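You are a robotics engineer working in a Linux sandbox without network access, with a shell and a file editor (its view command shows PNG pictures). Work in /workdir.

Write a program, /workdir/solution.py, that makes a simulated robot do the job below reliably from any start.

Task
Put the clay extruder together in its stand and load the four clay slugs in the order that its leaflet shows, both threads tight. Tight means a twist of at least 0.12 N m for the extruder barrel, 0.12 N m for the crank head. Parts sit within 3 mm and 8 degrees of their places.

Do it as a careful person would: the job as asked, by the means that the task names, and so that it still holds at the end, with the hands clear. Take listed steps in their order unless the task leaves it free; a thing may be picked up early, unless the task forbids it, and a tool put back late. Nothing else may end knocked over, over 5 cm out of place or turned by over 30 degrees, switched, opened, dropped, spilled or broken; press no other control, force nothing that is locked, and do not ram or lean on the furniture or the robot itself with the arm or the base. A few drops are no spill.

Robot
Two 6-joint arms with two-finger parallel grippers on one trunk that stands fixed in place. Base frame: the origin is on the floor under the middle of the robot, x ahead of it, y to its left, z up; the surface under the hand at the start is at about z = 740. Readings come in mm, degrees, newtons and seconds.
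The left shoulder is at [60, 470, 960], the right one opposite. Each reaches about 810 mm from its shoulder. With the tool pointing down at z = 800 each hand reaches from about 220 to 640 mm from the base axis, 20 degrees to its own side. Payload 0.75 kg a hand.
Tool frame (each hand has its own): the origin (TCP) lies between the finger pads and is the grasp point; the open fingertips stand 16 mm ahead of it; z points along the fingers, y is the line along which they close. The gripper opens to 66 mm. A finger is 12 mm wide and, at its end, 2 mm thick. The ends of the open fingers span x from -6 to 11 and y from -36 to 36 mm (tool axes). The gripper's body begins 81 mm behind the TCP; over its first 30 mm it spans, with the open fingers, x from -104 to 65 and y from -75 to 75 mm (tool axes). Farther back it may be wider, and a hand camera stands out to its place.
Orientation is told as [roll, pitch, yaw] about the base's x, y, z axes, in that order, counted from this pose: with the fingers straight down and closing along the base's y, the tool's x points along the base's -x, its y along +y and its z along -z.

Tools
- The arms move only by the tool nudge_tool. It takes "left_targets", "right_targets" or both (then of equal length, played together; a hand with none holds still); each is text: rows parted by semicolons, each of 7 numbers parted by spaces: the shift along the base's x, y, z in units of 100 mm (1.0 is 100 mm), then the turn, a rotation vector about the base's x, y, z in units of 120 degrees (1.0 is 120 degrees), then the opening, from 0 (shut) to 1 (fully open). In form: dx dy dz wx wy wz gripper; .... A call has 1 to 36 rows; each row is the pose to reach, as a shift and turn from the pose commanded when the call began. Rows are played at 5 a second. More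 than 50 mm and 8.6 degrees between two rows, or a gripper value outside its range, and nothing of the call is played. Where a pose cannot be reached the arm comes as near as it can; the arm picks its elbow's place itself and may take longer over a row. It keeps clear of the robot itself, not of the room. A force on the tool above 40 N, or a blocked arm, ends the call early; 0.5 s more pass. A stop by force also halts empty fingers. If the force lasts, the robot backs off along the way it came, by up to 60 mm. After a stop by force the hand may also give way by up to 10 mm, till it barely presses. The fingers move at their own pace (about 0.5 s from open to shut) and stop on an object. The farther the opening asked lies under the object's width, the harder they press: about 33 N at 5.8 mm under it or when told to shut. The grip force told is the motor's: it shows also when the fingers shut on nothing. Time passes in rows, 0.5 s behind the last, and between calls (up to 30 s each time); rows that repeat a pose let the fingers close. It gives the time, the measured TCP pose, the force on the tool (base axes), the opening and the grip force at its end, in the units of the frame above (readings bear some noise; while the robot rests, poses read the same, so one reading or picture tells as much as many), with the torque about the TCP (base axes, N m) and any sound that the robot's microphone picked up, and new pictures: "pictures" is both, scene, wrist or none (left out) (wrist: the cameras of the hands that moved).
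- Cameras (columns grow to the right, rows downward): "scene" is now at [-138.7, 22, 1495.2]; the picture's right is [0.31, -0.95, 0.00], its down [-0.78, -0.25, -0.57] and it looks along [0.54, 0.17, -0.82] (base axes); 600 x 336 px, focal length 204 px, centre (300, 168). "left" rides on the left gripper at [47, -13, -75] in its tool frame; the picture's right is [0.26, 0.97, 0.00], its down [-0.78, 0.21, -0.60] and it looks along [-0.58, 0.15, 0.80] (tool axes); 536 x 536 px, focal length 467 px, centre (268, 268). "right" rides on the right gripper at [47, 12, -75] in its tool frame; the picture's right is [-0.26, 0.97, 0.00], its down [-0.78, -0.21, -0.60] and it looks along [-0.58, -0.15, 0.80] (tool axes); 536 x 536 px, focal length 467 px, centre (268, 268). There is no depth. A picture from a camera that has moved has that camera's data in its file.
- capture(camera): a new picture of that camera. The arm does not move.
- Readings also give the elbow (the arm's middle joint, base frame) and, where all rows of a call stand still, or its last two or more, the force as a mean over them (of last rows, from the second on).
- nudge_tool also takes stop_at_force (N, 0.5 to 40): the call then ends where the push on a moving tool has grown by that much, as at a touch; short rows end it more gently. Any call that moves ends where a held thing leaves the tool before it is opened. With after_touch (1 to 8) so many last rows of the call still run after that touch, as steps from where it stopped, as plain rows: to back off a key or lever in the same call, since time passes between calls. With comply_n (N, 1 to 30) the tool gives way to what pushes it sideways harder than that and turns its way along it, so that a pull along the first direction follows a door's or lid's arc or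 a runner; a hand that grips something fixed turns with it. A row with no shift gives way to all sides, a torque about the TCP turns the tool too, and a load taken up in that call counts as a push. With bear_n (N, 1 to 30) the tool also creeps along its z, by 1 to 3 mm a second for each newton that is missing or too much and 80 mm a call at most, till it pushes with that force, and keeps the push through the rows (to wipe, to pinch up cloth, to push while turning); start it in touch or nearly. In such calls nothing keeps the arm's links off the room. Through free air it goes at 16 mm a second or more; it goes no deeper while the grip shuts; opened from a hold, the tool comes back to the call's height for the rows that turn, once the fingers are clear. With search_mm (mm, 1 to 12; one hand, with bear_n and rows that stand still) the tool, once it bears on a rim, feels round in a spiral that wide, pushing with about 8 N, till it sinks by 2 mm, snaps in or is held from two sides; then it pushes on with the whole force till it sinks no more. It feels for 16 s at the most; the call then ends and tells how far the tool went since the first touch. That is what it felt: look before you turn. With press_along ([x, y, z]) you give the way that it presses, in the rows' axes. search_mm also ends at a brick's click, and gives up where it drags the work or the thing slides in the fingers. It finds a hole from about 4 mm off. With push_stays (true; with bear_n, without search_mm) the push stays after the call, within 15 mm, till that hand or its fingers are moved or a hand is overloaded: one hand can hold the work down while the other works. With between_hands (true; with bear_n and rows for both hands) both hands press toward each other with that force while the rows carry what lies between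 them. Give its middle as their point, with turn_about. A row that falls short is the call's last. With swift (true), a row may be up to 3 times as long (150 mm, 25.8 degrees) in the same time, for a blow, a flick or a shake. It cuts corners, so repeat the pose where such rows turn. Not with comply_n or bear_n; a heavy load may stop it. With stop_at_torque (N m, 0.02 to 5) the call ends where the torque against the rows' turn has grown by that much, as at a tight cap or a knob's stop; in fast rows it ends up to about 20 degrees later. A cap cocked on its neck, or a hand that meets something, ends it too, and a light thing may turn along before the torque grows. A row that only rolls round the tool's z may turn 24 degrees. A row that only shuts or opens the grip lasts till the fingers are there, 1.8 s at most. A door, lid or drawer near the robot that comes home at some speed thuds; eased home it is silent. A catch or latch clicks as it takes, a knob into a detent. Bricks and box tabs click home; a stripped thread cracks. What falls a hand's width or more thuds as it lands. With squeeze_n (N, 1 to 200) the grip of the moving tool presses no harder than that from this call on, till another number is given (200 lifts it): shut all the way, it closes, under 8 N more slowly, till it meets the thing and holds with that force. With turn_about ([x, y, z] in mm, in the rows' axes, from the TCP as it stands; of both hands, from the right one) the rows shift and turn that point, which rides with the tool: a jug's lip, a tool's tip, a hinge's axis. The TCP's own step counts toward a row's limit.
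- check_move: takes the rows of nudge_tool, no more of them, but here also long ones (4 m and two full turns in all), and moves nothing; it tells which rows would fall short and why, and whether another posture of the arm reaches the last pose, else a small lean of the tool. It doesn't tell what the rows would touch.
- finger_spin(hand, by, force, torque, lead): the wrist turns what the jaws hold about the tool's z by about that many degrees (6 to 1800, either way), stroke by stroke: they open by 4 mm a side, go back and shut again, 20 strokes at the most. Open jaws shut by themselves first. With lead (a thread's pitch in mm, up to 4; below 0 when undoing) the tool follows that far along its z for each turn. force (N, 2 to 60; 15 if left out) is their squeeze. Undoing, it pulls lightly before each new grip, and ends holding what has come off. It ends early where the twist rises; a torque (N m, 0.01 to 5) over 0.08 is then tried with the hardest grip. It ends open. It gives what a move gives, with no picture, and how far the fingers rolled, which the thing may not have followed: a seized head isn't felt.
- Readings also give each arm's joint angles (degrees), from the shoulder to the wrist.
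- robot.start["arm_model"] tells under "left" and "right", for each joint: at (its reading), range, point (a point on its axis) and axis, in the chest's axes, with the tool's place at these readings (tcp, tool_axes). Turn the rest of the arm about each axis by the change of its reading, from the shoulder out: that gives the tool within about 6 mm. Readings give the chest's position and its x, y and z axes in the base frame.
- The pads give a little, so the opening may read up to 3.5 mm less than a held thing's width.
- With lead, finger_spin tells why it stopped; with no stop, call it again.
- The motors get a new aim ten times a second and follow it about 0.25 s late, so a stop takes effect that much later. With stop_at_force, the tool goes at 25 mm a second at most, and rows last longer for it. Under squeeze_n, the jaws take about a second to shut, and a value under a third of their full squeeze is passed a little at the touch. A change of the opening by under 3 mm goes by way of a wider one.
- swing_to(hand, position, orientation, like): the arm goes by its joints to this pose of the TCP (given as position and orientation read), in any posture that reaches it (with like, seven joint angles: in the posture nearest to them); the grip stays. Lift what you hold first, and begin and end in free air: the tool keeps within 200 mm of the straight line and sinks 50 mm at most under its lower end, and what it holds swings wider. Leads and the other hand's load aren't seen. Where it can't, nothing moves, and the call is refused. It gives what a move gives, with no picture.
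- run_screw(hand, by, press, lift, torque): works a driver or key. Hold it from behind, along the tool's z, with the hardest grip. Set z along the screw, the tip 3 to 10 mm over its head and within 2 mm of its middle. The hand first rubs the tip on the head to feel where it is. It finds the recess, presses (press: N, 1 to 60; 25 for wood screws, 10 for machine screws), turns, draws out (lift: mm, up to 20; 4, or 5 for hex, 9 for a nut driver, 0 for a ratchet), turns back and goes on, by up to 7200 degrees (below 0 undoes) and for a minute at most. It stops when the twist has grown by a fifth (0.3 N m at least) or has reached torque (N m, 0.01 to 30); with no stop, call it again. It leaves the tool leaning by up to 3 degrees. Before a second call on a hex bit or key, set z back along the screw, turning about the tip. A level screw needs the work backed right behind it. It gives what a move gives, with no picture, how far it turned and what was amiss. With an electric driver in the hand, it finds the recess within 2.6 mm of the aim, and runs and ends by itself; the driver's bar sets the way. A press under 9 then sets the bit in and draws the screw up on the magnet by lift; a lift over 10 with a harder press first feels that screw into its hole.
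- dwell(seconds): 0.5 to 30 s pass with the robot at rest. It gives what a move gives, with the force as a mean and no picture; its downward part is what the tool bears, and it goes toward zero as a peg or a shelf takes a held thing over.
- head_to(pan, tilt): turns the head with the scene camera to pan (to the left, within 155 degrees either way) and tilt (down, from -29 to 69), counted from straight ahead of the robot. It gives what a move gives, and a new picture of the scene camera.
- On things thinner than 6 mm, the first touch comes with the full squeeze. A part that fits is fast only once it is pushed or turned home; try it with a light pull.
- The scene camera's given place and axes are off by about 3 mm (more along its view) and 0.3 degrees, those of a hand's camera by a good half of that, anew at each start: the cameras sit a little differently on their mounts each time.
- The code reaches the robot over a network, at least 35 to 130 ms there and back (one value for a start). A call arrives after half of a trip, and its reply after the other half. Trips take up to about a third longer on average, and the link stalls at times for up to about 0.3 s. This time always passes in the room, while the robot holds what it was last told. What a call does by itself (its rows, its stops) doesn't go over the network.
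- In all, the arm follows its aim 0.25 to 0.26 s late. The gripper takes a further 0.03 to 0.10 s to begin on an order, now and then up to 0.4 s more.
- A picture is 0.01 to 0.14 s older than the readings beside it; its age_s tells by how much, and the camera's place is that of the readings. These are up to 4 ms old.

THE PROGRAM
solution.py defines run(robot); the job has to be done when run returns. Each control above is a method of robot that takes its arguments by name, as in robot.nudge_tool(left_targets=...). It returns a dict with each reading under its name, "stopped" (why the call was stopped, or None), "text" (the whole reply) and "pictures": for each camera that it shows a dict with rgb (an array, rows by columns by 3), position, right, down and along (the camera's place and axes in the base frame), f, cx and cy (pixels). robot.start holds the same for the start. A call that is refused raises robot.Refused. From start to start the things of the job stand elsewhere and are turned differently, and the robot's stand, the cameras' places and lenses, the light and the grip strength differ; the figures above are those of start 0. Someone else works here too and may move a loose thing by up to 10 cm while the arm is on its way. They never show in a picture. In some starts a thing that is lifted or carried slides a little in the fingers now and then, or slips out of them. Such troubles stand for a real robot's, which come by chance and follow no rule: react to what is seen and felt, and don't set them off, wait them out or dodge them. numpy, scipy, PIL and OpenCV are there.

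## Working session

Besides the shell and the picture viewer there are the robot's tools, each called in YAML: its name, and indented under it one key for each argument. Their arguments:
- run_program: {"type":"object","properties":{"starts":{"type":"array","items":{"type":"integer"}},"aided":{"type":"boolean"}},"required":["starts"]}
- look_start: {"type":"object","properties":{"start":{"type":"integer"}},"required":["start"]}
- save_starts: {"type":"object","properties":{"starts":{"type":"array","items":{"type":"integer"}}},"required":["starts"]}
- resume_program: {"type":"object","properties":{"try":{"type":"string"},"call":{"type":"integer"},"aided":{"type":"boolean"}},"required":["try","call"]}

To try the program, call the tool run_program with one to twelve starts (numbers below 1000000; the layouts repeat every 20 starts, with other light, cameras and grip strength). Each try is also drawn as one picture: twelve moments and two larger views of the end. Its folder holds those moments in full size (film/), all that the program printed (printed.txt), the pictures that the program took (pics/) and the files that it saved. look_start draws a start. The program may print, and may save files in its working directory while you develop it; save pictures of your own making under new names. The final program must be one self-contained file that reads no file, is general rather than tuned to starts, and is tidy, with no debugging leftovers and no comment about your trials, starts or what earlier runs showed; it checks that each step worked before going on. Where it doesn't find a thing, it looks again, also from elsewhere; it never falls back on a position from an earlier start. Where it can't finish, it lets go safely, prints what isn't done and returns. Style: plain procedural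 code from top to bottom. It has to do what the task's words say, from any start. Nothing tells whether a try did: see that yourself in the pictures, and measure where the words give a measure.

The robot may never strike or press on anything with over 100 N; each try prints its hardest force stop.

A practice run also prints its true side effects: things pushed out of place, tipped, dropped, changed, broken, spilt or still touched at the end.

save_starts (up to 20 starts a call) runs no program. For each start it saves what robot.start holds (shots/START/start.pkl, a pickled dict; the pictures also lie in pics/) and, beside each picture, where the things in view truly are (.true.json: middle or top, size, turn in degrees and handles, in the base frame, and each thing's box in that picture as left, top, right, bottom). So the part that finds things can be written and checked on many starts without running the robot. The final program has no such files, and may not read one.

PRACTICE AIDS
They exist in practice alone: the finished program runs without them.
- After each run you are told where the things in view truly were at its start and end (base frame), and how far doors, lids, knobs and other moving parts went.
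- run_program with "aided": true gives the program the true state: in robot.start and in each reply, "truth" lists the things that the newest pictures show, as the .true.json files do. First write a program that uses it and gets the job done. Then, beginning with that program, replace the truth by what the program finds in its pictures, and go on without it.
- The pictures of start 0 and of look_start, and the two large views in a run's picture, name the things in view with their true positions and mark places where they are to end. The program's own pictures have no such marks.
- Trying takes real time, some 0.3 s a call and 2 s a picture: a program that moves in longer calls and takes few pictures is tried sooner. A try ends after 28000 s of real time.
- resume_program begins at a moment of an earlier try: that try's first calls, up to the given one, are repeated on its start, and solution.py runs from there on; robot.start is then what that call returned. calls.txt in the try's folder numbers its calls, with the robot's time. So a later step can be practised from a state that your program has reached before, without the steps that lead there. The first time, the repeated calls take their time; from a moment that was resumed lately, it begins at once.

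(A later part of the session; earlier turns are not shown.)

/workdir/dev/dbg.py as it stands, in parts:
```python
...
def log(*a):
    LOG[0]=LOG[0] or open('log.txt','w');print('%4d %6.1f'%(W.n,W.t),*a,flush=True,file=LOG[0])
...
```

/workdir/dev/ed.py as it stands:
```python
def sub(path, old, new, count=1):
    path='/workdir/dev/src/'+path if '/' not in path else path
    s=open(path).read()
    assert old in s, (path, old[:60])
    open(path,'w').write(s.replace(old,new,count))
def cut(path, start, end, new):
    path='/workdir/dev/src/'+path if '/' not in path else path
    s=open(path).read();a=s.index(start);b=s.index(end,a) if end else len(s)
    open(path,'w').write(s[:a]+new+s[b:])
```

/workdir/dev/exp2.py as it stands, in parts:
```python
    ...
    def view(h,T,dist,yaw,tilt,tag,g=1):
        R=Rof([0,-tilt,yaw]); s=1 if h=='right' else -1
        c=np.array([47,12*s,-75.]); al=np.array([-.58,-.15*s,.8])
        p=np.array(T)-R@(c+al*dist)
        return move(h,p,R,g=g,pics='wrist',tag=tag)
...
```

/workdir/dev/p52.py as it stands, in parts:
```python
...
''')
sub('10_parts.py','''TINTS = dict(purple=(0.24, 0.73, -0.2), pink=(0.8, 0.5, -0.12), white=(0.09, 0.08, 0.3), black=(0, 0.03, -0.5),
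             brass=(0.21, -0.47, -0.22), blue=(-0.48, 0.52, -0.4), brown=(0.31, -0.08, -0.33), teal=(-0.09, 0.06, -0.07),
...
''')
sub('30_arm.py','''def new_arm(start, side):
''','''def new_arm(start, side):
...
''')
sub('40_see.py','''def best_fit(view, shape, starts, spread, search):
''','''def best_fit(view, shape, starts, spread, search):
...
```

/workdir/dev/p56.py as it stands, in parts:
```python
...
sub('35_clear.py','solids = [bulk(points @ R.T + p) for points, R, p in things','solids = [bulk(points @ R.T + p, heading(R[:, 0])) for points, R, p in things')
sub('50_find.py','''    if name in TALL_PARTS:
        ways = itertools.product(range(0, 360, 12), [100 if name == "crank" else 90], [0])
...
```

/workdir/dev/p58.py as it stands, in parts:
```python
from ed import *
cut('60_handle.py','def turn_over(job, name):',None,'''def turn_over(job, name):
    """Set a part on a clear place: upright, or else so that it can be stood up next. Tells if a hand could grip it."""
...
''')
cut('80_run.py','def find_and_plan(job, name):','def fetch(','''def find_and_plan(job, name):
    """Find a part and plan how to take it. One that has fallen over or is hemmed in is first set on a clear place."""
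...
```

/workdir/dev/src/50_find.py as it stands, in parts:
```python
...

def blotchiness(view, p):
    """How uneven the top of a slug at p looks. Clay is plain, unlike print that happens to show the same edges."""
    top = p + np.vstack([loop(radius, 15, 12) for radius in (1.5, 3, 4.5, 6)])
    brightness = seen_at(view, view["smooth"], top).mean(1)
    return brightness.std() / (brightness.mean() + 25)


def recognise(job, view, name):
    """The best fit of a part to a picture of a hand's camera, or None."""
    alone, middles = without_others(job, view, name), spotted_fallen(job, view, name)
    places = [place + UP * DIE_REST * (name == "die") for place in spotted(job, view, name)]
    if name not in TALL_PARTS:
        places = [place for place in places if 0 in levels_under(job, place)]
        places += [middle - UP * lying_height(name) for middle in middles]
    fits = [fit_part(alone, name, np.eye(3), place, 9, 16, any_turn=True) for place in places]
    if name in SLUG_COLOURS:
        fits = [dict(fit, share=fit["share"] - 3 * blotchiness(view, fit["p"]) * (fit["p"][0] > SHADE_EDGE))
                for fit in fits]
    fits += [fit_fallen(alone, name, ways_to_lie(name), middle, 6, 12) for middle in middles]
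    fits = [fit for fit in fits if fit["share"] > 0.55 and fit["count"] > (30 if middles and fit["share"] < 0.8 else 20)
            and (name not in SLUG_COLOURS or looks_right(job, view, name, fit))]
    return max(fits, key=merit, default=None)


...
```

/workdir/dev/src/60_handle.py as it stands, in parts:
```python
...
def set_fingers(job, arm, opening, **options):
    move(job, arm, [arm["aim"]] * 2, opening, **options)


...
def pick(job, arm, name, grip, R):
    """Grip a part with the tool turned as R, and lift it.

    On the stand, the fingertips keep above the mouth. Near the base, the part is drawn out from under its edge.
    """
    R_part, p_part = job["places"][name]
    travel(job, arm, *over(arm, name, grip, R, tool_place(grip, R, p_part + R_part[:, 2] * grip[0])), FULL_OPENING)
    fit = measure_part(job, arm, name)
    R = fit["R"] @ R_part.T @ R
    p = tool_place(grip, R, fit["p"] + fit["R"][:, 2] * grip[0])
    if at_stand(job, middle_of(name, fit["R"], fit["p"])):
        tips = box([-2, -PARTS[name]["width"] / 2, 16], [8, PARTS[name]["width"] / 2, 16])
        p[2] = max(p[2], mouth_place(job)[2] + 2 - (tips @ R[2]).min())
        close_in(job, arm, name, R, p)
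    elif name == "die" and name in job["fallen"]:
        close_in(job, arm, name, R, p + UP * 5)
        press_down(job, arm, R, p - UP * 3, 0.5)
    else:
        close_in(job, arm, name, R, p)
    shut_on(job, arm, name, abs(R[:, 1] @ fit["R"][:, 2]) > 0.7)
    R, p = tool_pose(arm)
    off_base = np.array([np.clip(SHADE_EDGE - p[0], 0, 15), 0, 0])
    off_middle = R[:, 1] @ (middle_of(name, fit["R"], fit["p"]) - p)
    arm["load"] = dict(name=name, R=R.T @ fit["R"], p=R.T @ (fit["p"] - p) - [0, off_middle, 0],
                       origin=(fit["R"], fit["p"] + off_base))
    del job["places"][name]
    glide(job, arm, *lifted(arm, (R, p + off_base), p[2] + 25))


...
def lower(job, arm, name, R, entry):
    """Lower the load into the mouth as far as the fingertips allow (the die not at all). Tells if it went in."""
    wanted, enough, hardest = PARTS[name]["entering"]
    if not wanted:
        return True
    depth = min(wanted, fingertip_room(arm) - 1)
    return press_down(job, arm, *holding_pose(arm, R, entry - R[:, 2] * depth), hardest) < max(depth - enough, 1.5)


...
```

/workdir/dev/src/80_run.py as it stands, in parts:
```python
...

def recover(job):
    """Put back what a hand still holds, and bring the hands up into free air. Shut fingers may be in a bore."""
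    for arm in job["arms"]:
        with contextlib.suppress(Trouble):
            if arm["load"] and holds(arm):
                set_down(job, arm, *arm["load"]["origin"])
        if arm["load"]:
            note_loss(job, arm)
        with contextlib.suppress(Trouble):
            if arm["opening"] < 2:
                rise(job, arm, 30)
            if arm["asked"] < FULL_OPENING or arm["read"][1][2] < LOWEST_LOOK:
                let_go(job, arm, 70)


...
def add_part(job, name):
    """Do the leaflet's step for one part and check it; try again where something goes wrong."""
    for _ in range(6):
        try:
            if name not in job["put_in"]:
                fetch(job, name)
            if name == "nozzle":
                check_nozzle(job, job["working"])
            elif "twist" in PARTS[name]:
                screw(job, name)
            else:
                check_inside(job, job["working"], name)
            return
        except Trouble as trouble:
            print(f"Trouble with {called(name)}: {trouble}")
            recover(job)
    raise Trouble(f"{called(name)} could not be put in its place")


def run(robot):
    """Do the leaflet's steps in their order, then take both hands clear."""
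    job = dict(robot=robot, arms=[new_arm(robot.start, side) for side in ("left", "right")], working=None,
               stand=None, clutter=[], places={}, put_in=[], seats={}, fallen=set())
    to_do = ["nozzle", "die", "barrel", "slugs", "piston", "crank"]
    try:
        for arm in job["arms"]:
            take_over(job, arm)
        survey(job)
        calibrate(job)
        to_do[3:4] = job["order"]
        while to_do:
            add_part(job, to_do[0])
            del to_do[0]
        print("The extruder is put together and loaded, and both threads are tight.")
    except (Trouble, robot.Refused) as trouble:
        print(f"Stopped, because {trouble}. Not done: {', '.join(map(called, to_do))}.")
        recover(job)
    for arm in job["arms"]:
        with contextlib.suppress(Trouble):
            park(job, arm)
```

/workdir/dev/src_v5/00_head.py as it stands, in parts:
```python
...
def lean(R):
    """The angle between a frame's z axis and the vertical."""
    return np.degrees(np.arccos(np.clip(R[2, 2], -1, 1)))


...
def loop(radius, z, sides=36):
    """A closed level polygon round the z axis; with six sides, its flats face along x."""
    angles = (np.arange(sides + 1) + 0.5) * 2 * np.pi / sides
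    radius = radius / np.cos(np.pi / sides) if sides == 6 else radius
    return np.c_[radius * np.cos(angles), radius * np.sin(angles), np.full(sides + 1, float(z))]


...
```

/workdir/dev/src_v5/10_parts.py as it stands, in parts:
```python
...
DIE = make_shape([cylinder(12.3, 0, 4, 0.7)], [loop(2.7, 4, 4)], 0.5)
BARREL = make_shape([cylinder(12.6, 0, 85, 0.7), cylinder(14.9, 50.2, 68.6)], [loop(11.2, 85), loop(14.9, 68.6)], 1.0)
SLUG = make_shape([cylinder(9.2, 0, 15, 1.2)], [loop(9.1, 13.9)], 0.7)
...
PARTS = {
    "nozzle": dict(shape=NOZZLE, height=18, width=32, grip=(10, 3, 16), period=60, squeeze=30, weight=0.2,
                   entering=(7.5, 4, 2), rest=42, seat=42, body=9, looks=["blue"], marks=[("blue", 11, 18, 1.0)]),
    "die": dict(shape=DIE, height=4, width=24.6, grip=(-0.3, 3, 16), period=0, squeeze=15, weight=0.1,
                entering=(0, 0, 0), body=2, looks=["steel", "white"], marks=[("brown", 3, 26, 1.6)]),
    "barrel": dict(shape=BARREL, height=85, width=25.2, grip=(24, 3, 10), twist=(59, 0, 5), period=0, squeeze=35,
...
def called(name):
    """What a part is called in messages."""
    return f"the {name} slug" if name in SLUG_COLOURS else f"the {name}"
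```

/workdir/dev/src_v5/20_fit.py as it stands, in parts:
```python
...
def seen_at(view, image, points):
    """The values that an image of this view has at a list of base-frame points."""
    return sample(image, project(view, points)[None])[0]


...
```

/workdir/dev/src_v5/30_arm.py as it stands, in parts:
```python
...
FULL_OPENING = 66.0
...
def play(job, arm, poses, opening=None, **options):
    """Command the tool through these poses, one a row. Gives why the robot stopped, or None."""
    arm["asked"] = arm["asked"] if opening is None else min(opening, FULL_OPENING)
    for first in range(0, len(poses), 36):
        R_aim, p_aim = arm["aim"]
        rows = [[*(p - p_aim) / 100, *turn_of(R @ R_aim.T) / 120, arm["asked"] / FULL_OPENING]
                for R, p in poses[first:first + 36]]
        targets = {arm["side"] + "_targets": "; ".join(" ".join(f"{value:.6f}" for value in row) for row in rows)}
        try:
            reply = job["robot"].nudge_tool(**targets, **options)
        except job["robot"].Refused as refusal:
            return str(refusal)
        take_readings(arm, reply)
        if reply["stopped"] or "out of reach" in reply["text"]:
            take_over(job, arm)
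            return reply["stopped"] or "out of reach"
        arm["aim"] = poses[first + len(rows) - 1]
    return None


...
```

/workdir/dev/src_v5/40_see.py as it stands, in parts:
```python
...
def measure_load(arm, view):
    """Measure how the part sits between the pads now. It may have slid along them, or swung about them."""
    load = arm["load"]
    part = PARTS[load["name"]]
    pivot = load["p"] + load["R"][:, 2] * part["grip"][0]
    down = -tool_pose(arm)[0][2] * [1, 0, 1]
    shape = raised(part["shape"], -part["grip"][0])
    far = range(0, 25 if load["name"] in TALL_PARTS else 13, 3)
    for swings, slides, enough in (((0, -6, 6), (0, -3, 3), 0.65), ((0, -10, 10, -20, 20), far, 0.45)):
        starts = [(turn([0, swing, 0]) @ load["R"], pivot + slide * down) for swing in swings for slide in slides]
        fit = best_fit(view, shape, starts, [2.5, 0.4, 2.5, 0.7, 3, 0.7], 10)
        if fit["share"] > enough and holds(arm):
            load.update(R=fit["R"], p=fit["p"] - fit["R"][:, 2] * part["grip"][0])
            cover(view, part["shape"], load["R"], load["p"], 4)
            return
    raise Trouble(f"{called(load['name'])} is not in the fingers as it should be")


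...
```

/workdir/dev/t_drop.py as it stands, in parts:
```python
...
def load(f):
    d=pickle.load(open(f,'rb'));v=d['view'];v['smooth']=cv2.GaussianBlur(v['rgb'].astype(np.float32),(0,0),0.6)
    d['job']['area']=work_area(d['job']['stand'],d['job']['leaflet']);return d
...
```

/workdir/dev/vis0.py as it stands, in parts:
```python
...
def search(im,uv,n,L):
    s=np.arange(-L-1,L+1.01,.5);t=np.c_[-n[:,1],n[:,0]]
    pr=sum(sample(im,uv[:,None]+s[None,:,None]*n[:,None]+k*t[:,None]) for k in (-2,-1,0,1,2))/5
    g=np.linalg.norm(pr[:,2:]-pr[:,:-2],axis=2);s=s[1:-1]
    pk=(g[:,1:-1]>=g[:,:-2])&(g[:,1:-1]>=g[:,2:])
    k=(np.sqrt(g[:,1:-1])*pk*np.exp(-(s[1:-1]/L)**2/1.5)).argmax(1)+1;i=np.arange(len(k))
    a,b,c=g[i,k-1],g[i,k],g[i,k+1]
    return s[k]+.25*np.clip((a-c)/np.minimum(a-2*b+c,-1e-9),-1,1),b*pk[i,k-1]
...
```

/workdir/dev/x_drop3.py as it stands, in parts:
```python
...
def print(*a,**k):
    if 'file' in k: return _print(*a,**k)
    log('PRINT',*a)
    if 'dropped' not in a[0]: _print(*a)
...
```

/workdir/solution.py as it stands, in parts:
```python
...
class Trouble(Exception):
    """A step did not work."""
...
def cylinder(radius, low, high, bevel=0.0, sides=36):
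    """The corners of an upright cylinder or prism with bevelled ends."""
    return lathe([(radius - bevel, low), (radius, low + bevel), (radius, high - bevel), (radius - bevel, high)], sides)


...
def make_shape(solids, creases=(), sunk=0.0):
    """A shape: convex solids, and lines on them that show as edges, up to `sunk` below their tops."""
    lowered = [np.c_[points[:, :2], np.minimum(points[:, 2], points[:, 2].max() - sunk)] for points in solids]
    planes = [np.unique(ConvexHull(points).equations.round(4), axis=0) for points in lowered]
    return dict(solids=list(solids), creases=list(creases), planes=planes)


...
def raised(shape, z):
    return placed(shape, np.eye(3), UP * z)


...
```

```bash
cd /workdir && cat > dev/an76.py <<'E'
import sys,glob,re,pickle,cv2,numpy as np
np.set_printoptions(precision=2,suppress=True,linewidth=200)
for f in sorted(glob.glob('dev/src/*.py')): exec(open(f).read())
def blot(v,R,p):
    z=4 if R[2,2]>0 else 0
    top=p+np.vstack([loop(r,z,12) for r in (5,6.5,8,9.5)])@R.T
    b=seen_at(v,v['smooth'],top).mean(1);return b.std()/(b.mean()+25)
out=[]
for d in sorted(glob.glob('runs/04[0-6]_start*')):
    L=open(d+'/log.txt').read().splitlines();cur=None;ns=set()
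    for l in L:
        m=re.search(r'^ *(\d+).* locate +(\w+)',l)
        if m: cur=m[2]
        if ' plan ' in l or 'turn_over' in l: cur=None
        if cur=='die' and '  fit ' in l: ns.add(int(l.split()[0]))
    for n in sorted(ns):
        for f in sorted(glob.glob(d+'/views/%04d_*.pkl'%n)):
            v=pickle.load(open(f,'rb'))
            if 'fit' not in v or v['fit']['share']<0.62 or v['fit']['count']<20 or len(v['shape']['solids'])!=1 or np.ptp(v['shape']['solids'][0][:,2])>5: continue
            v['smooth']=cv2.GaussianBlur(v['rgb'].astype(np.float32),(0,0),0.6);F=v['fit']
            out.append((blot(v,F['R'],F['p']),d[5:],n,v['who'],F['share'],F['count'],F['p'],lean(F['R'])))
out.sort(key=lambda o:o[0])
print(len(out),np.percentile([o[0] for o in out],[10,50,75,90]))
for o in out[-45:]: print('%.3f'%o[0],o[1],o[2],o[3],'%.2f'%o[4],o[5],o[6],'%.0f'%o[7])
E
python3 dev/an76.py
```

```text
157 [0.   0.04 0.21 0.25]
0.202 045_start333 82 fallen 0.68 38 [541.3  170.53 740.21] 26
0.208 046_start351 236 fit_part 0.63 34 [383.89 251.89 739.53] 0
0.208 046_start351 242 fit_part 0.65 39 [301.08 236.52 739.71] 0
0.209 046_start351 220 fit_part 0.67 39 [301.14 236.95 740.35] 0
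0.209 046_start351 194 fit_part 0.88 36 [351.75 231.23 739.06] 0
0.211 046_start351 238 fit_part 0.84 36 [352.85 232.96 739.28] 0
0.212 041_start283 104 fit_part 0.62 23 [594.82   8.33 753.84] 0
0.214 045_start336 83 fit_part 0.92 38 [451.76 386.07 739.31] 0
0.219 046_start351 262 fit_part 0.67 23 [560.66  76.2  754.66] 0
0.228 045_start336 81 fit_part 0.92 40 [446.42 451.98 740.38] 0
0.229 046_start351 246 fit_part 0.82 38 [348.26 245.08 740.12] 0
0.230 046_start351 220 fit_part 0.77 37 [308.06 211.86 739.34] 0
0.231 046_start351 200 fallen 0.72 20 [ 276.89 -121.08  738.02] 22
0.232 046_start351 224 fit_part 0.83 38 [347.96 244.97 739.8 ] 0
0.233 046_start351 178 fallen 0.72 20 [ 276.71 -120.48  738.07] 22
0.236 045_start333 91 fallen 0.66 24 [549.17 181.97 737.34] 27
0.238 046_start351 202 fit_part 0.85 38 [348.54 244.45 739.81] 0
0.239 046_start351 246 fit_part 0.84 38 [348.51 244.47 739.8 ] 0
0.239 046_start351 202 fit_part 0.88 38 [348.5  244.44 739.89] 0
0.240 046_start351 198 fit_part 0.95 36 [310.49 211.68 738.89] 0
0.240 046_start351 224 fit_part 0.71 38 [347.83 243.96 739.2 ] 0
0.242 046_start351 216 fit_part 0.82 36 [352.01 257.81 739.46] 0
0.242 046_start351 180 fit_part 0.87 38 [348.33 244.19 739.72] 0
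0.243 046_start351 180 fit_part 0.85 38 [348.33 244.25 739.88] 0
0.243 046_start351 222 fallen 0.72 21 [ 277.05 -121.2   738.26] 22
0.247 046_start347 64 fit_part 0.67 24 [611.07 -27.42 754.9 ] 0
0.248 046_start351 244 fallen 0.76 20 [ 276.62 -122.04  738.44] 27
0.249 046_start351 180 fallen 0.79 37 [346.52 245.04 740.38] 11
0.251 046_start351 224 fallen 0.88 37 [346.32 244.32 740.93] 23
0.251 045_start333 88 fallen 0.65 43 [539.55 167.3  739.58] 32
0.260 041_start283 104 fallen 0.68 23 [623.98  38.12 737.31] 27
0.260 046_start351 238 fit_part 0.81 37 [352.28 258.5  739.91] 0
0.262 046_start351 194 fit_part 0.85 37 [352.26 258.24 739.89] 0
0.263 046_start351 246 fallen 0.76 37 [346.88 245.79 740.63] 10
0.272 046_start351 202 fallen 0.78 37 [346.8  245.29 740.56] 12
0.274 046_start351 262 fit_part 0.90 24 [350.87 229.53 739.45] 0
0.275 045_start336 77 fit_part 0.83 33 [467.55 444.34 739.59] 0
0.283 045_start333 91 fit_part 0.67 24 [594.34  45.98 755.36] 0
0.289 046_start351 240 fit_part 0.95 44 [345.07 289.89 738.31] 0
0.290 046_start351 196 fit_part 0.88 43 [345.68 289.8  739.28] 0
0.296 046_start351 167 fallen 0.63 50 [373.02 -62.97 800.43] 5
0.306 046_start351 218 fit_part 0.83 44 [345.   289.7  739.35] 0
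0.316 046_start351 264 fit_part 0.87 45 [345.22 280.97 739.5 ] 0
0.516 046_start351 167 fallen 0.70 53 [369.04 -66.98 804.91] 3
0.522 046_start351 167 fallen 0.70 52 [369.91 -66.22 802.98] 3
```

```bash
cd /workdir && sed -i 's/^for o in out\[-45:\]:/for o in [o for o in out if o[0]<0.2 and o[0]>0.012]:/' dev/an76.py && python3 dev/an76.py | cut -c1-100
```

```text
157 [0.   0.04 0.21 0.25]
0.013 040_start241 83 fit_part 0.87 32 [471.04  87.45 740.59] 0
0.013 040_start241 83 fallen 0.79 32 [471.16  87.45 740.64] 2
0.015 041_start291 62 fit_part 0.88 41 [ 306.3  -197.72  754.18] 0
0.020 045_start328 89 fallen 0.91 38 [ 444.02 -121.15  741.05] 11
0.022 045_start328 89 fit_part 0.92 39 [ 444.68 -120.97  739.75] 0
0.025 043_start312 67 fit_part 0.86 43 [267.74 -59.95 754.84] 0
0.031 040_start253 60 fit_part 0.98 40 [298.62 -42.23 752.83] 0
0.041 043_start314 67 fit_part 0.67 24 [ 638.88 -240.1   753.03] 0
0.041 046_start353 69 fit_part 0.85 41 [297.47 -45.29 754.05] 0
0.042 046_start359 61 fit_part 0.63 26 [ 655.03 -118.67  755.5 ] 0
0.044 041_start274 76 fit_part 0.63 25 [ 629.33 -205.7   754.68] 0
0.045 046_start351 60 fit_part 0.90 39 [ 308.32 -193.67  752.43] 0
0.047 045_start333 64 fit_part 0.88 40 [297.44 -45.55 754.68] 0
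0.048 041_start272 75 fit_part 0.88 41 [267.12 -58.93 753.81] 0
0.052 045_start336 88 fallen 0.76 21 [667.62 242.49 736.33] 34
0.070 046_start351 216 fallen 0.71 28 [382.59 267.25 742.97] 28
0.070 046_start351 246 fit_part 0.67 33 [392.93 249.59 738.95] 0
0.074 040_start253 60 fit_part 0.77 20 [183.19 206.67 755.18] 0
0.076 046_start351 224 fit_part 0.63 33 [404.43 285.87 740.31] 0
0.080 046_start351 194 fit_part 0.69 32 [397.36 237.78 738.49] 0
0.087 046_start351 262 fit_part 0.69 33 [391.38 263.79 740.38] 0
0.088 046_start351 216 fit_part 0.62 33 [394.05 265.95 740.62] 0
0.089 046_start351 194 fit_part 0.72 33 [386.85 264.67 739.83] 0
0.094 045_start336 88 fit_part 0.62 21 [704.89 238.18 738.15] 0
0.097 046_start351 238 fit_part 0.67 32 [400.22 239.65 738.2 ] 0
0.100 045_start321 110 fallen 0.87 21 [443.57 241.7  737.72] 39
0.101 046_start351 262 fit_part 0.64 32 [399.45 237.19 739.09] 0
0.114 046_start351 173 fallen 0.67 20 [200.05 192.05 736.85] 33
0.114 043_start310 67 fit_part 0.70 26 [568.11 -89.84 754.07] 0
0.115 046_start351 192 fit_part 0.89 31 [342.41 330.5  740.57] 0
0.115 046_start351 238 fit_part 0.67 33 [391.67 265.97 740.57] 0
0.127 046_start351 214 fit_part 0.76 31 [342.34 331.28 740.41] 0
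0.139 045_start336 85 fit_part 0.65 32 [ 517.17 -122.65  754.91] 0
0.149 045_start333 84 fit_part 0.67 37 [542.06 168.86 740.05] 0
0.153 045_start321 108 fallen 0.68 54 [418.7  -14.75 806.19] 3
0.154 046_start351 260 fit_part 0.93 30 [342.37 337.8  740.44] 0
0.156 045_start321 108 fallen 0.69 54 [419.57 -13.93 804.18] 3
0.158 046_start351 236 fit_part 0.88 31 [342.48 329.95 740.  ] 0
0.169 046_start351 262 fit_part 0.73 36 [351.57 255.23 739.72] 0
0.174 046_start351 242 fit_part 0.73 37 [300.9  209.65 738.9 ] 0
0.190 045_start336 83 fit_part 0.66 38 [441.11 377.87 739.69] 0
0.191 046_start351 216 fit_part 0.84 36 [352.25 232.52 739.68] 0
0.198 046_start351 198 fit_part 0.69 39 [300.76 236.84 739.68] 0
```

```bash
cd /workdir && grep -h ' STOP ' runs/0[34]*/log.txt | cut -c13-140 | sed 's/[0-9.]\+/N/g' | sort | uniq -c | sort -rn | head; grep -c 'STOP.*force' runs/04[0-6]*/log.txt | grep -v ':0'
```

```text
      7 STOP nudge_tool stopped in row N (left hand): the force on the tool passed its limit at N N (the readings are from after the s
      5 STOP nudge_tool stopped in row N (left hand): the held thing left the tool; the commanded pose is now the measured one
      4 STOP nudge_tool stopped in row N (right hand): the held thing left the tool; the commanded pose is now the measured one
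      3 STOP nudge_tool stopped in row N (right hand): the force on the tool passed its limit at N N (the readings are from after the s
      3 STOP nudge_tool stopped in row N (left hand): the force on the tool passed its limit at N N (the readings are from after the st
runs/041_start278/log.txt:1
runs/045_start326/log.txt:1
runs/046_start351/log.txt:5
```

```bash
cd /workdir && cp -r dev/src dev/src_v6 && cat > dev/p59.py <<'E'
from ed import *
sub('10_parts.py','''BARREL = make_shape(''','''DIE_FROM_NEAR = make_shape([cylinder(12.4, 0, 4, 0.8)], [loop(11.6, 4), loop(12.4, 3.2)], 0.5)
BARREL = make_shape(''')
sub('40_see.py','''    shape = raised(part["shape"], -part["grip"][0])
    far =''','''    shape = raised(DIE_FROM_NEAR if load["name"] == "die" else part["shape"], -part["grip"][0])
    far =''')
sub('60_handle.py','''    """Lower the load into the mouth as far as the fingertips allow (the die not at all). Tells if it went in."""
    wanted, enough, hardest = PARTS[name]["entering"]
    if not wanted:
        return True
''','''    """Lower the load into the mouth as far as the fingertips allow; the die drops from here. Tells if it went in."""
    wanted, enough, hardest = PARTS[name]["entering"]
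    if not wanted:
        set_fingers(job, arm, FULL_OPENING)
        return True
''')
cut('50_find.py','def blotchiness','def recognise','''def blotchiness(view, name, fit):
    """How uneven the top of a slug or the die looks. These are plain, unlike print that shows the same edges."""
    radii = (5, 6.5, 8, 9.5) if name == "die" else (1.5, 3, 4.5, 6)
    top = fit["p"] + np.vstack([loop(radius, PARTS[name]["height"], 12) for radius in radii]) @ fit["R"].T
    brightness = seen_at(view, view["smooth"], top).mean(1)
    return brightness.std() / (brightness.mean() + 25)


''')
sub('50_find.py','''blotchiness(view, fit["p"]) *''','''blotchiness(view, name, fit) *''')
sub('50_find.py','''    fits = [fit for fit in fits if fit["share"] > 0.55 and fit["count"]''','''    if name == "die" and name in job["fallen"]:
        fits = [fit for fit in fits if blotchiness(view, name, fit) < 0.1]
    fits = [fit for fit in fits if fit["share"] > 0.55 and fit["count"]''')
sub('30_arm.py','''        if reply["stopped"] or "out of reach" in reply["text"]:
''','''        if reply["stopped"] or "out of reach" in reply["text"]:
            job["bumps"] += "force" in (reply["stopped"] or "")
''')
sub('80_run.py','''    """Do the leaflet's step for one part and check it; try again where something goes wrong."""
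    for _ in range(6):
''','''    """Do the leaflet's step for one part and check it. Try again where it goes wrong, but not after two bumps."""
    job["bumps"] = 0
    for _ in range(6):
''')
sub('80_run.py','''            recover(job)
    raise Trouble(f"{called(name)} could not''','''            recover(job)
        if job["bumps"] > 1:
            break
    raise Trouble(f"{called(name)} could not''')
sub('80_run.py','''put_in=[], seats={}, fallen=set())''','''put_in=[], seats={}, fallen=set(), bumps=0)''')
E
cd dev && python3 p59.py && cd .. && cat > dev/x_die.py <<'E'
_ap2=add_part
def add_part(job,name):
    if name=='barrel': raise Trouble('short test ends')
    _ap2(job,name)
E
python3 dev/build.py dev/dbg.py dev/x_die.py dev/e1.py && python3 -m py_compile solution.py && awk 'length>120' dev/src/*.py
```

```text
1983 lines
```

run_program:
  starts: [351,348,355,317,315,291,295,283,251,248,278,314]

```text
start 351: the program ran to its end; ended at 207 s after 93 calls; force stops 0; side effects: none; picture: runs/050_start351/film.png
truly, at the start (base frame, mm): extruder nozzle middle [492.0, -127.0, 749.0], turned -9.0 degrees; die disc middle [311.0, -198.0, 757.0], turned -105.0 degrees; purple clay slug middle [279.0, 29.0, 747.0], turned 128.0 degrees; white clay slug middle [280.0, -107.0, 747.0], turned 89.0 degrees; brass piston middle [490.0, -177.0, 748.0], turned -103.0 degrees; extruder barrel middle [417.0, 118.0, 783.0], turned -132.0 degrees; crank head middle [489.0, 43.0, 779.0], turned -140.0 degrees; label middle [343.0, 273.0, 802.0], turned -90.0 degrees; label stand middle [345.0, 273.0, 771.0], turned -90.0 degrees; extruder stand middle [375.0, -65.0, 765.0], turned -90.0 degrees; die rest middle [311.0, -198.0, 747.0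], turned -105.0 degrees; pink mailer right inner wall middle [293.0, 363.0, 741.0], turned to -0.0 degrees (shut 90.0, open 0.0); pink mailer right outer wall middle [293.0, 425.0, 741.0], turned to -0.0 degrees (shut 90.0, open 0.0); pink mailer right back ear middle [371.0, 434.0, 741.0], turned to 0.0 degrees (shut 90.0, open 0.0); oval teal stone middle [315.0, -385.0, 745.0], turned -90.0 degrees; pink mailer right front ear middle [215.0, 434.0, 741.0], turned to -0.0 degrees (shut 90.0, open 0.0)
truly, at the end (base frame, mm): extruder nozzle middle [375.0, -65.0, 791.0], turned -30.0 degrees; purple clay slug middle [279.0, 29.0, 747.0], turned 128.0 degrees; pink clay slug middle [298.0, 93.0, 747.0], turned 103.0 degrees; brass piston middle [490.0, -177.0, 748.0], turned -103.0 degrees; extruder barrel middle [417.0, 118.0, 783.0], turned -132.0 degrees; crank head middle [489.0, 43.0, 779.0], turned -140.0 degrees; purple teardrop stone middle [348.0, -434.0, 745.0], turned -115.0 degrees; small daisy stone middle [280.0, -432.0, 745.0], turned -70.0 degrees; pink mailer right back ear middle [371.0, 434.0, 741.0], turned to 0.0 degrees (shut 90.0, open 0.0); pink mailer right outer wall middle [293.0, 425.0, 741.0], turned to -0.0 degrees (shut 90.0, open 0.0); square pink stone middle [415.0, -432.0, 745.0], turned -80.0 degrees; pink mailer back wall middle [373.0, 535.0, 741.0], turned to -0.0 degrees (shut 90.0, open 0.0); pink mailer middle [293.0, 535.0, 741.0], turned -90.0 degrees; round yellow stone middle [380.0, -385.0, 745.0], turned -105.0 degrees; brass necklace middle [344.0, -590.0, 753.0], turned -90.0 degrees; label middle [343.0, 273.0, 802.0], turned -90.0 degrees
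truly, parts that move: pink mailer right inner wall turns from 90 (shut) to 0 (open) degrees: -0 at the start, -0 to -0 on the way, -0 at the end; pink mailer right outer wall turns from 90 (shut) to 0 (open) degrees: -0 at the start, -0 to -0 on the way, -0 at the end; pink mailer right back ear turns from 90 (shut) to 0 (open) degrees: 0 at the start, 0 to 0 on the way, 0 at the end; pink mailer right front ear turns from 90 (shut) to 0 (open) degrees: -0 at the start, -0 to -0 on the way, -0 at the end; pink mailer back wall turns from 90 (shut) to 0 (open) degrees: -0 at the start, -0 to -0 on the way, -0 at the end; pink mailer right lid wing turns from 90 (shut) to 0 (open) degrees: 0 at the start, 0 to 0 on the way, 0 at the end; pink mailer front wall turns from 90 (shut) to 0 (open) degrees: 0 at the start, 0 to 0 on the way, 0 at the end; pink mailer right wall top turns from 90 (shut) to 0 (open) degrees: -0 at the start, -0 to -0 on the way, -0 at the end
Stopped, because short test ends. Not done: the barrel, the purple slug, the white slug, the pink slug, the black slug, the piston, the crank.

start 348: the program ran to its end; ended at 209 s after 93 calls; force stops 0; side effects: none; picture: runs/050_start348/film.png
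truly, at the start (base frame, mm): extruder nozzle middle [450.0, -240.0, 749.0], turned 160.0 degrees; die disc middle [448.0, -144.0, 757.0], turned -111.0 degrees; pink clay slug middle [238.0, 15.0, 747.0], turned -72.0 degrees; brass piston middle [318.0, -143.0, 748.0], turned -168.0 degrees; extruder barrel middle [318.0, 116.0, 783.0], turned -175.0 degrees; crank head middle [425.0, 119.0, 779.0], turned 128.0 degrees; die rest middle [448.0, -144.0, 747.0], turned -111.0 degrees; round yellow stone middle [380.0, -335.0, 745.0], turned -105.0 degrees; purple teardrop stone middle [348.0, -384.0, 745.0], turned -115.0 degrees; extruder stand middle [375.0, -15.0, 765.0], turned -90.0 degrees; square pink stone middle [415.0, -382.0, 745.0], turned -80.0 degrees; small daisy stone middle [280.0, -382.0, 745.0], turned -70.0 degrees; label middle [343.0, 323.0, 802.0], turned -90.0 degrees; label stand middle [345.0, 323.0, 771.0], turned -90.0 degrees; extruder leaflet middle [623.0, -10.0, 873.0], turned -93.0 degrees; brass necklace middle [344.0, -540.0, 753.0], turned -90.0 degrees
truly, at the end (base frame, mm): extruder nozzle middle [375.0, -15.0, 791.0], turned 150.0 degrees; die disc middle [376.0, -15.0, 788.0], turned -75.0 degrees; purple clay slug middle [374.0, -123.0, 747.0], turned -153.0 degrees; black clay slug middle [226.0, 144.0, 747.0], turned 120.0 degrees; brass piston middle [318.0, -143.0, 748.0], turned -168.0 degrees; extruder barrel middle [318.0, 116.0, 783.0], turned -175.0 degrees; crank head middle [425.0, 119.0, 779.0], turned 128.0 degrees; label middle [343.0, 323.0, 802.0], turned -90.0 degrees; brass necklace middle [344.0, -540.0, 753.0], turned -90.0 degrees; pink mailer right outer wall middle [293.0, 475.0, 741.0],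 turned to -0.0 degrees (shut 90.0, open 0.0); pink mailer right back ear middle [371.0, 484.0, 741.0], turned to 0.0 degrees (shut 90.0, open 0.0); pink mailer right wall top middle [293.0, 444.0, 741.0], turned to -0.0 degrees (shut 90.0, open 0.0); setting pad middle [345.0, -540.0, 745.0], turned -90.0 degrees; pink mailer right inner wall middle [293.0, 413.0, 741.0], turned to -0.0 degrees (shut 90.0, open 0.0); purple teardrop stone middle [348.0, -384.0, 745.0], turned -115.0 degrees; small daisy stone middle [280.0, -382.0, 745.0], turned -70.0 degrees
truly, parts that move: pink mailer right outer wall turns from 90 (shut) to 0 (open) degrees: -0 at the start, -0 to -0 on the way, -0 at the end; pink mailer right back ear turns from 90 (shut) to 0 (open) degrees: 0 at the start, 0 to 0 on the way, 0 at the end; pink mailer right wall top turns from 90 (shut) to 0 (open) degrees: -0 at the start, -0 to -0 on the way, -0 at the end; pink mailer right inner wall turns from 90 (shut) to 0 (open) degrees: -0 at the start, -0 to -0 on the way, -0 at the end; pink mailer right front ear turns from 90 (shut) to 0 (open) degrees: -0 at the start, -0 to -0 on the way, -0 at the end; pink mailer back wall turns from 90 (shut) to 0 (open) degrees: -0 at the start, -0 to -0 on the way, -0 at the end; pink mailer right lid wing turns from 90 (shut) to 0 (open) degrees: 0 at the start, 0 to 0 on the way, 0 at the end
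Stopped, because short test ends. Not done: the barrel, the purple slug, the white slug, the pink slug, the black slug, the piston, the crank.

start 355: the program ran to its end; ended at 204 s after 86 calls; force stops 0; side effects: none; picture: runs/050_start355/film.png
truly, at the start (base frame, mm): extruder nozzle middle [273.0, 90.0, 749.0], turned 95.0 degrees; die disc middle [425.0, -325.0, 757.0], turned -115.0 degrees; purple clay slug middle [519.0, -133.0, 747.0], turned 172.0 degrees; white clay slug middle [447.0, -5.0, 747.0], turned 166.0 degrees; black clay slug middle [548.0, -34.0, 747.0], turned -89.0 degrees; brass piston middle [369.0, 78.0, 748.0], turned 47.0 degrees; extruder barrel middle [552.0, -388.0, 783.0], turned -164.0 degrees; crank head middle [439.0, 62.0, 779.0], turned -17.0 degrees; label middle [393.0, 223.0, 802.0], turned -90.0 degrees; label stand middle [395.0, 223.0, 771.0], turned -90.0 degrees; pink mailer right inner wall middle [343.0, 313.0, 741.0], turned to -0.0 degrees (shut 90.0, open 0.0); pink mailer right wall top middle [343.0, 344.0, 741.0], turned to -0.0 degrees (shut 90.0, open 0.0); extruder stand middle [425.0, -115.0, 765.0], turned -90.0 degrees; pink mailer right outer wall middle [343.0, 375.0, 741.0], turned to -0.0 degrees (shut 90.0, open 0.0); pink mailer right front ear middle [265.0, 384.0, 741.0], turned to -0.0 degrees (shut 90.0, open 0.0); pink mailer right back ear middle [421.0, 384.0, 741.0], turned to 0.0 degrees (shut 90.0, open 0.0)
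truly, at the end (base frame, mm): extruder nozzle middle [425.0, -115.0, 791.0], turned 30.0 degrees; white clay slug middle [447.0, -5.0, 747.0], turned 166.0 degrees; pink clay slug middle [286.0, -127.0, 747.0], turned 155.0 degrees; black clay slug middle [548.0, -34.0, 747.0], turned -89.0 degrees; brass piston middle [369.0, 78.0, 748.0], turned 47.0 degrees; extruder barrel middle [552.0, -388.0, 783.0], turned -164.0 degrees; crank head middle [439.0, 62.0, 779.0], turned -17.0 degrees; small daisy stone middle [330.0, -482.0, 745.0], turned -70.0 degrees; oval teal stone middle [365.0, -435.0, 745.0], turned -90.0 degrees; pink mailer middle [343.0, 485.0, 741.0], turned -90.0 degrees; purple teardrop stone middle [398.0, -484.0, 745.0], turned -115.0 degrees; pink mailer front wall middle [264.0, 485.0, 741.0], turned to 0.0 degrees (shut 90.0, open 0.0); round yellow stone middle [430.0, -435.0, 745.0], turned -105.0 degrees; pink mailer back wall middle [423.0, 485.0, 741.0], turned to -0.0 degrees (shut 90.0, open 0.0); pink mailer right outer wall middle [343.0, 375.0, 741.0], turned to -0.0 degrees (shut 90.0, open 0.0); pink mailer right front ear middle [265.0, 384.0, 741.0], turned to -0.0 degrees (shut 90.0, open 0.0)
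truly, parts that move: pink mailer right inner wall turns from 90 (shut) to 0 (open) degrees: -0 at the start, -0 to -0 on the way, -0 at the end; pink mailer right wall top turns from 90 (shut) to 0 (open) degrees: -0 at the start, -0 to -0 on the way, -0 at the end; pink mailer right outer wall turns from 90 (shut) to 0 (open) degrees: -0 at the start, -0 to -0 on the way, -0 at the end; pink mailer right front ear turns from 90 (shut) to 0 (open) degrees: -0 at the start, -0 to -0 on the way, -0 at the end; pink mailer right back ear turns from 90 (shut) to 0 (open) degrees: 0 at the start, 0 to 0 on the way, 0 at the end; pink mailer front wall turns from 90 (shut) to 0 (open) degrees: 0 at the start, 0 to 0 on the way, 0 at the end; pink mailer back wall turns from 90 (shut) to 0 (open) degrees: -0 at the start, -0 to -0 on the way, -0 at the end; pink mailer left outer wall turns from 90 (shut) to 0 (open) degrees: -0 at the start, -0 to -0 on the way, -0 at the end
Stopped, because short test ends. Not done: the barrel, the purple slug, the white slug, the pink slug, the black slug, the piston, the crank.

start 317: the program ran to its end; ended at 209 s after 94 calls; force stops 0; side effects: none; picture: runs/050_start317/film.png
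truly, at the start (base frame, mm): extruder nozzle middle [284.0, -110.0, 749.0], turned 69.0 degrees; die disc middle [380.0, -232.0, 757.0], turned -109.0 degrees; purple clay slug middle [519.0, -51.0, 747.0], turned 174.0 degrees; white clay slug middle [478.0, 200.0, 747.0], turned -57.0 degrees; pink clay slug middle [334.0, 46.0, 747.0], turned -67.0 degrees; black clay slug middle [460.0, 118.0, 747.0], turned -64.0 degrees; brass piston middle [342.0, 146.0, 748.0], turned -1.0 degrees; extruder barrel middle [528.0, -93.0, 783.0], turned 1.0 degrees; crank head middle [415.0, 123.0, 779.0], turned -1.0 degrees; extruder stand middle [425.0, -15.0, 765.0], turned -90.0 degrees; label middle [393.0, 323.0, 802.0], turned -90.0 degrees; die rest middle [380.0, -232.0, 747.0], turned -109.0 degrees; label stand middle [395.0, 323.0, 771.0], turned -90.0 degrees; extruder leaflet middle [678.0, -23.0, 873.0], turned -85.0 degrees; pink mailer right inner wall middle [343.0, 413.0, 741.0], turned to -0.0 degrees (shut 90.0, open 0.0); small daisy stone middle [330.0, -382.0, 745.0], turned -70.0 degrees
truly, at the end (base frame, mm): extruder nozzle middle [425.0, -15.0, 791.0], turned 31.0 degrees; purple clay slug middle [519.0, -51.0, 747.0], turned 174.0 degrees; white clay slug middle [478.0, 200.0, 747.0], turned -57.0 degrees; pink clay slug middle [334.0, 46.0, 747.0], turned -67.0 degrees; black clay slug middle [460.0, 118.0, 747.0], turned -64.0 degrees; brass piston middle [342.0, 146.0, 748.0], turned -1.0 degrees; extruder barrel middle [528.0, -93.0, 783.0], turned 1.0 degrees; crank head middle [415.0, 123.0, 779.0], turned -1.0 degrees; label middle [393.0, 323.0, 802.0], turned -90.0 degrees; pink mailer right outer wall middle [343.0, 475.0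, 741.0], turned to -0.0 degrees (shut 90.0, open 0.0); brass necklace middle [394.0, -540.0, 753.0], turned -90.0 degrees; pink mailer right inner wall middle [343.0, 413.0, 741.0], turned to -0.0 degrees (shut 90.0, open 0.0); small daisy stone middle [330.0, -382.0, 745.0], turned -70.0 degrees; pink mailer right front ear middle [265.0, 484.0, 741.0], turned to -0.0 degrees (shut 90.0, open 0.0); setting pad middle [395.0, -540.0, 745.0], turned -90.0 degrees; pink mailer right back ear middle [421.0, 484.0, 741.0], turned to 0.0 degrees (shut 90.0, open 0.0)
truly, parts that move: pink mailer right inner wall turns from 90 (shut) to 0 (open) degrees: -0 at the start, -0 to -0 on the way, -0 at the end; pink mailer right outer wall turns from 90 (shut) to 0 (open) degrees: -0 at the start, -0 to -0 on the way, -0 at the end; pink mailer right wall top turns from 90 (shut) to 0 (open) degrees: -0 at the start, -0 to -0 on the way, -0 at the end; pink mailer right front ear turns from 90 (shut) to 0 (open) degrees: -0 at the start, -0 to -0 on the way, -0 at the end; pink mailer right back ear turns from 90 (shut) to 0 (open) degrees: 0 at the start, 0 to 0 on the way, 0 at the end; pink mailer front wall turns from 90 (shut) to 0 (open) degrees: 0 at the start, 0 to 0 on the way, 0 at the end; pink mailer back wall turns from 90 (shut) to 0 (open) degrees: -0 at the start, -0 to -0 on the way, -0 at the end
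Stopped, because short test ends. Not done: the barrel, the purple slug, the white slug, the pink slug, the black slug, the piston, the crank.

start 315: the program ran to its end; ended at 212 s after 89 calls; force stops 0; side effects: none; picture: runs/050_start315/film.png
truly, at the start (base frame, mm): extruder nozzle middle [273.0, 90.0, 749.0], turned 95.0 degrees; purple clay slug middle [519.0, -133.0, 747.0], turned 172.0 degrees; white clay slug middle [447.0, -5.0, 747.0], turned 166.0 degrees; black clay slug middle [548.0, -34.0, 747.0], turned -89.0 degrees; brass piston middle [369.0, 78.0, 748.0], turned 47.0 degrees; extruder barrel middle [552.0, -388.0, 783.0], turned -164.0 degrees; crank head middle [439.0, 62.0, 779.0], turned -17.0 degrees; label middle [393.0, 223.0, 802.0], turned -90.0 degrees; label stand middle [395.0, 223.0, 771.0], turned -90.0 degrees; extruder stand middle [425.0, -115.0, 765.0], turned -90.0 degrees; pink mailer right inner wall middle [343.0, 313.0, 741.0], turned to -0.0 degrees (shut 90.0, open 0.0); pink mailer right wall top middle [343.0, 344.0, 741.0], turned to -0.0 degrees (shut 90.0, open 0.0); die rest middle [425.0, -325.0, 747.0], turned -115.0 degrees; pink mailer right outer wall middle [343.0, 375.0, 741.0], turned to -0.0 degrees (shut 90.0, open 0.0); pink mailer right front ear middle [265.0, 384.0, 741.0], turned to -0.0 degrees (shut 90.0, open 0.0); pink mailer right back ear middle [421.0, 384.0, 741.0], turned to 0.0 degrees (shut 90.0, open 0.0)
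truly, at the end (base frame, mm): extruder nozzle middle [425.0, -115.0, 791.0], turned 30.0 degrees; white clay slug middle [447.0, -5.0, 747.0], turned 166.0 degrees; pink clay slug middle [286.0, -127.0, 747.0], turned 155.0 degrees; black clay slug middle [548.0, -34.0, 747.0], turned -89.0 degrees; brass piston middle [369.0, 78.0, 748.0], turned 47.0 degrees; extruder barrel middle [552.0, -388.0, 783.0], turned -164.0 degrees; crank head middle [439.0, 62.0, 779.0], turned -17.0 degrees; small daisy stone middle [330.0, -482.0, 745.0], turned -70.0 degrees; oval teal stone middle [365.0, -435.0, 745.0], turned -90.0 degrees; pink mailer middle [343.0, 485.0, 741.0], turned -90.0 degrees; purple teardrop stone middle [398.0, -484.0, 745.0], turned -115.0 degrees; pink mailer front wall middle [264.0, 485.0, 741.0], turned to 0.0 degrees (shut 90.0, open 0.0); round yellow stone middle [430.0, -435.0, 745.0], turned -105.0 degrees; pink mailer back wall middle [423.0, 485.0, 741.0], turned to -0.0 degrees (shut 90.0, open 0.0); pink mailer right outer wall middle [343.0, 375.0, 741.0], turned to -0.0 degrees (shut 90.0, open 0.0); pink mailer right front ear middle [265.0, 384.0, 741.0], turned to -0.0 degrees (shut 90.0, open 0.0)
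truly, parts that move: pink mailer right inner wall turns from 90 (shut) to 0 (open) degrees: -0 at the start, -0 to -0 on the way, -0 at the end; pink mailer right wall top turns from 90 (shut) to 0 (open) degrees: -0 at the start, -0 to -0 on the way, -0 at the end; pink mailer right outer wall turns from 90 (shut) to 0 (open) degrees: -0 at the start, -0 to -0 on the way, -0 at the end; pink mailer right front ear turns from 90 (shut) to 0 (open) degrees: -0 at the start, -0 to -0 on the way, -0 at the end; pink mailer right back ear turns from 90 (shut) to 0 (open) degrees: 0 at the start, 0 to 0 on the way, 0 at the end; pink mailer front wall turns from 90 (shut) to 0 (open) degrees: 0 at the start, 0 to 0 on the way, 0 at the end; pink mailer back wall turns from 90 (shut) to 0 (open) degrees: -0 at the start, -0 to -0 on the way, -0 at the end; pink mailer left outer wall turns from 90 (shut) to 0 (open) degrees: -0 at the start, -0 to -0 on the way, -0 at the end
Stopped, because short test ends. Not done: the barrel, the purple slug, the white slug, the pink slug, the black slug, the piston, the crank.

start 291: the program ran to its end; ended at 187 s after 84 calls; force stops 0; side effects: none; picture: runs/050_start291/film.png
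truly, at the start (base frame, mm): extruder nozzle middle [492.0, -127.0, 749.0], turned -9.0 degrees; die disc middle [311.0, -198.0, 757.0], turned -105.0 degrees; brass piston middle [490.0, -177.0, 748.0], turned -103.0 degrees; extruder barrel middle [417.0, 118.0, 783.0], turned -132.0 degrees; crank head middle [489.0, 43.0, 779.0], turned -140.0 degrees; label middle [343.0, 273.0, 802.0], turned -90.0 degrees; label stand middle [345.0, 273.0, 771.0], turned -90.0 degrees; die rest middle [311.0, -198.0, 747.0], turned -105.0 degrees; extruder stand middle [375.0, -65.0, 765.0], turned -90.0 degrees; pink mailer right inner wall middle [293.0, 363.0, 741.0], turned to -0.0 degrees (shut 90.0, open 0.0); round yellow stone middle [380.0, -385.0, 745.0], turned -105.0 degrees; pink mailer right outer wall middle [293.0, 425.0, 741.0], turned to -0.0 degrees (shut 90.0, open 0.0); pink mailer right back ear middle [371.0, 434.0, 741.0], turned to 0.0 degrees (shut 90.0, open 0.0); extruder leaflet middle [666.0, -114.0, 873.0], turned -96.0 degrees; pink mailer right front ear middle [215.0, 434.0, 741.0], turned to -0.0 degrees (shut 90.0, open 0.0); pink mailer right lid wing middle [453.0, 441.0, 741.0], turned to 0.0 degrees (shut 90.0, open 0.0)
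truly, at the end (base frame, mm): extruder nozzle middle [375.0, -65.0, 791.0], turned -30.0 degrees; purple clay slug middle [279.0, 29.0, 747.0], turned 128.0 degrees; pink clay slug middle [298.0, 93.0, 747.0], turned 103.0 degrees; brass piston middle [490.0, -177.0, 748.0], turned -103.0 degrees; extruder barrel middle [417.0, 118.0, 783.0], turned -132.0 degrees; crank head middle [489.0, 43.0, 779.0], turned -140.0 degrees; purple teardrop stone middle [348.0, -434.0, 745.0], turned -115.0 degrees; pink mailer right back ear middle [371.0, 434.0, 741.0], turned to 0.0 degrees (shut 90.0, open 0.0); small daisy stone middle [280.0, -432.0, 745.0], turned -70.0 degrees; pink mailer right outer wall middle [293.0, 425.0, 741.0], turned to -0.0 degrees (shut 90.0, open 0.0); pink mailer back wall middle [373.0, 535.0, 741.0], turned to -0.0 degrees (shut 90.0, open 0.0); pink mailer middle [293.0, 535.0, 741.0], turned -90.0 degrees; square pink stone middle [415.0, -432.0, 745.0], turned -80.0 degrees; round yellow stone middle [380.0, -385.0, 745.0], turned -105.0 degrees; brass necklace middle [344.0, -590.0, 753.0], turned -90.0 degrees; label middle [343.0, 273.0, 802.0], turned -90.0 degrees
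truly, parts that move: pink mailer right inner wall turns from 90 (shut) to 0 (open) degrees: -0 at the start, -0 to -0 on the way, -0 at the end; pink mailer right outer wall turns from 90 (shut) to 0 (open) degrees: -0 at the start, -0 to -0 on the way, -0 at the end; pink mailer right back ear turns from 90 (shut) to 0 (open) degrees: 0 at the start, 0 to 0 on the way, 0 at the end; pink mailer right front ear turns from 90 (shut) to 0 (open) degrees: -0 at the start, -0 to -0 on the way, -0 at the end; pink mailer right lid wing turns from 90 (shut) to 0 (open) degrees: 0 at the start, 0 to 0 on the way, 0 at the end; pink mailer back wall turns from 90 (shut) to 0 (open) degrees: -0 at the start, -0 to -0 on the way, -0 at the end; pink mailer front wall turns from 90 (shut) to 0 (open) degrees: 0 at the start, 0 to 0 on the way, 0 at the end; pink mailer right wall top turns from 90 (shut) to 0 (open) degrees: -0 at the start, -0 to -0 on the way, -0 at the end
Stopped, because short test ends. Not done: the barrel, the purple slug, the white slug, the pink slug, the black slug, the piston, the crank.

start 295: the program ran to its end; ended at 202 s after 88 calls; force stops 0; side effects: none; picture: runs/050_start295/film.png
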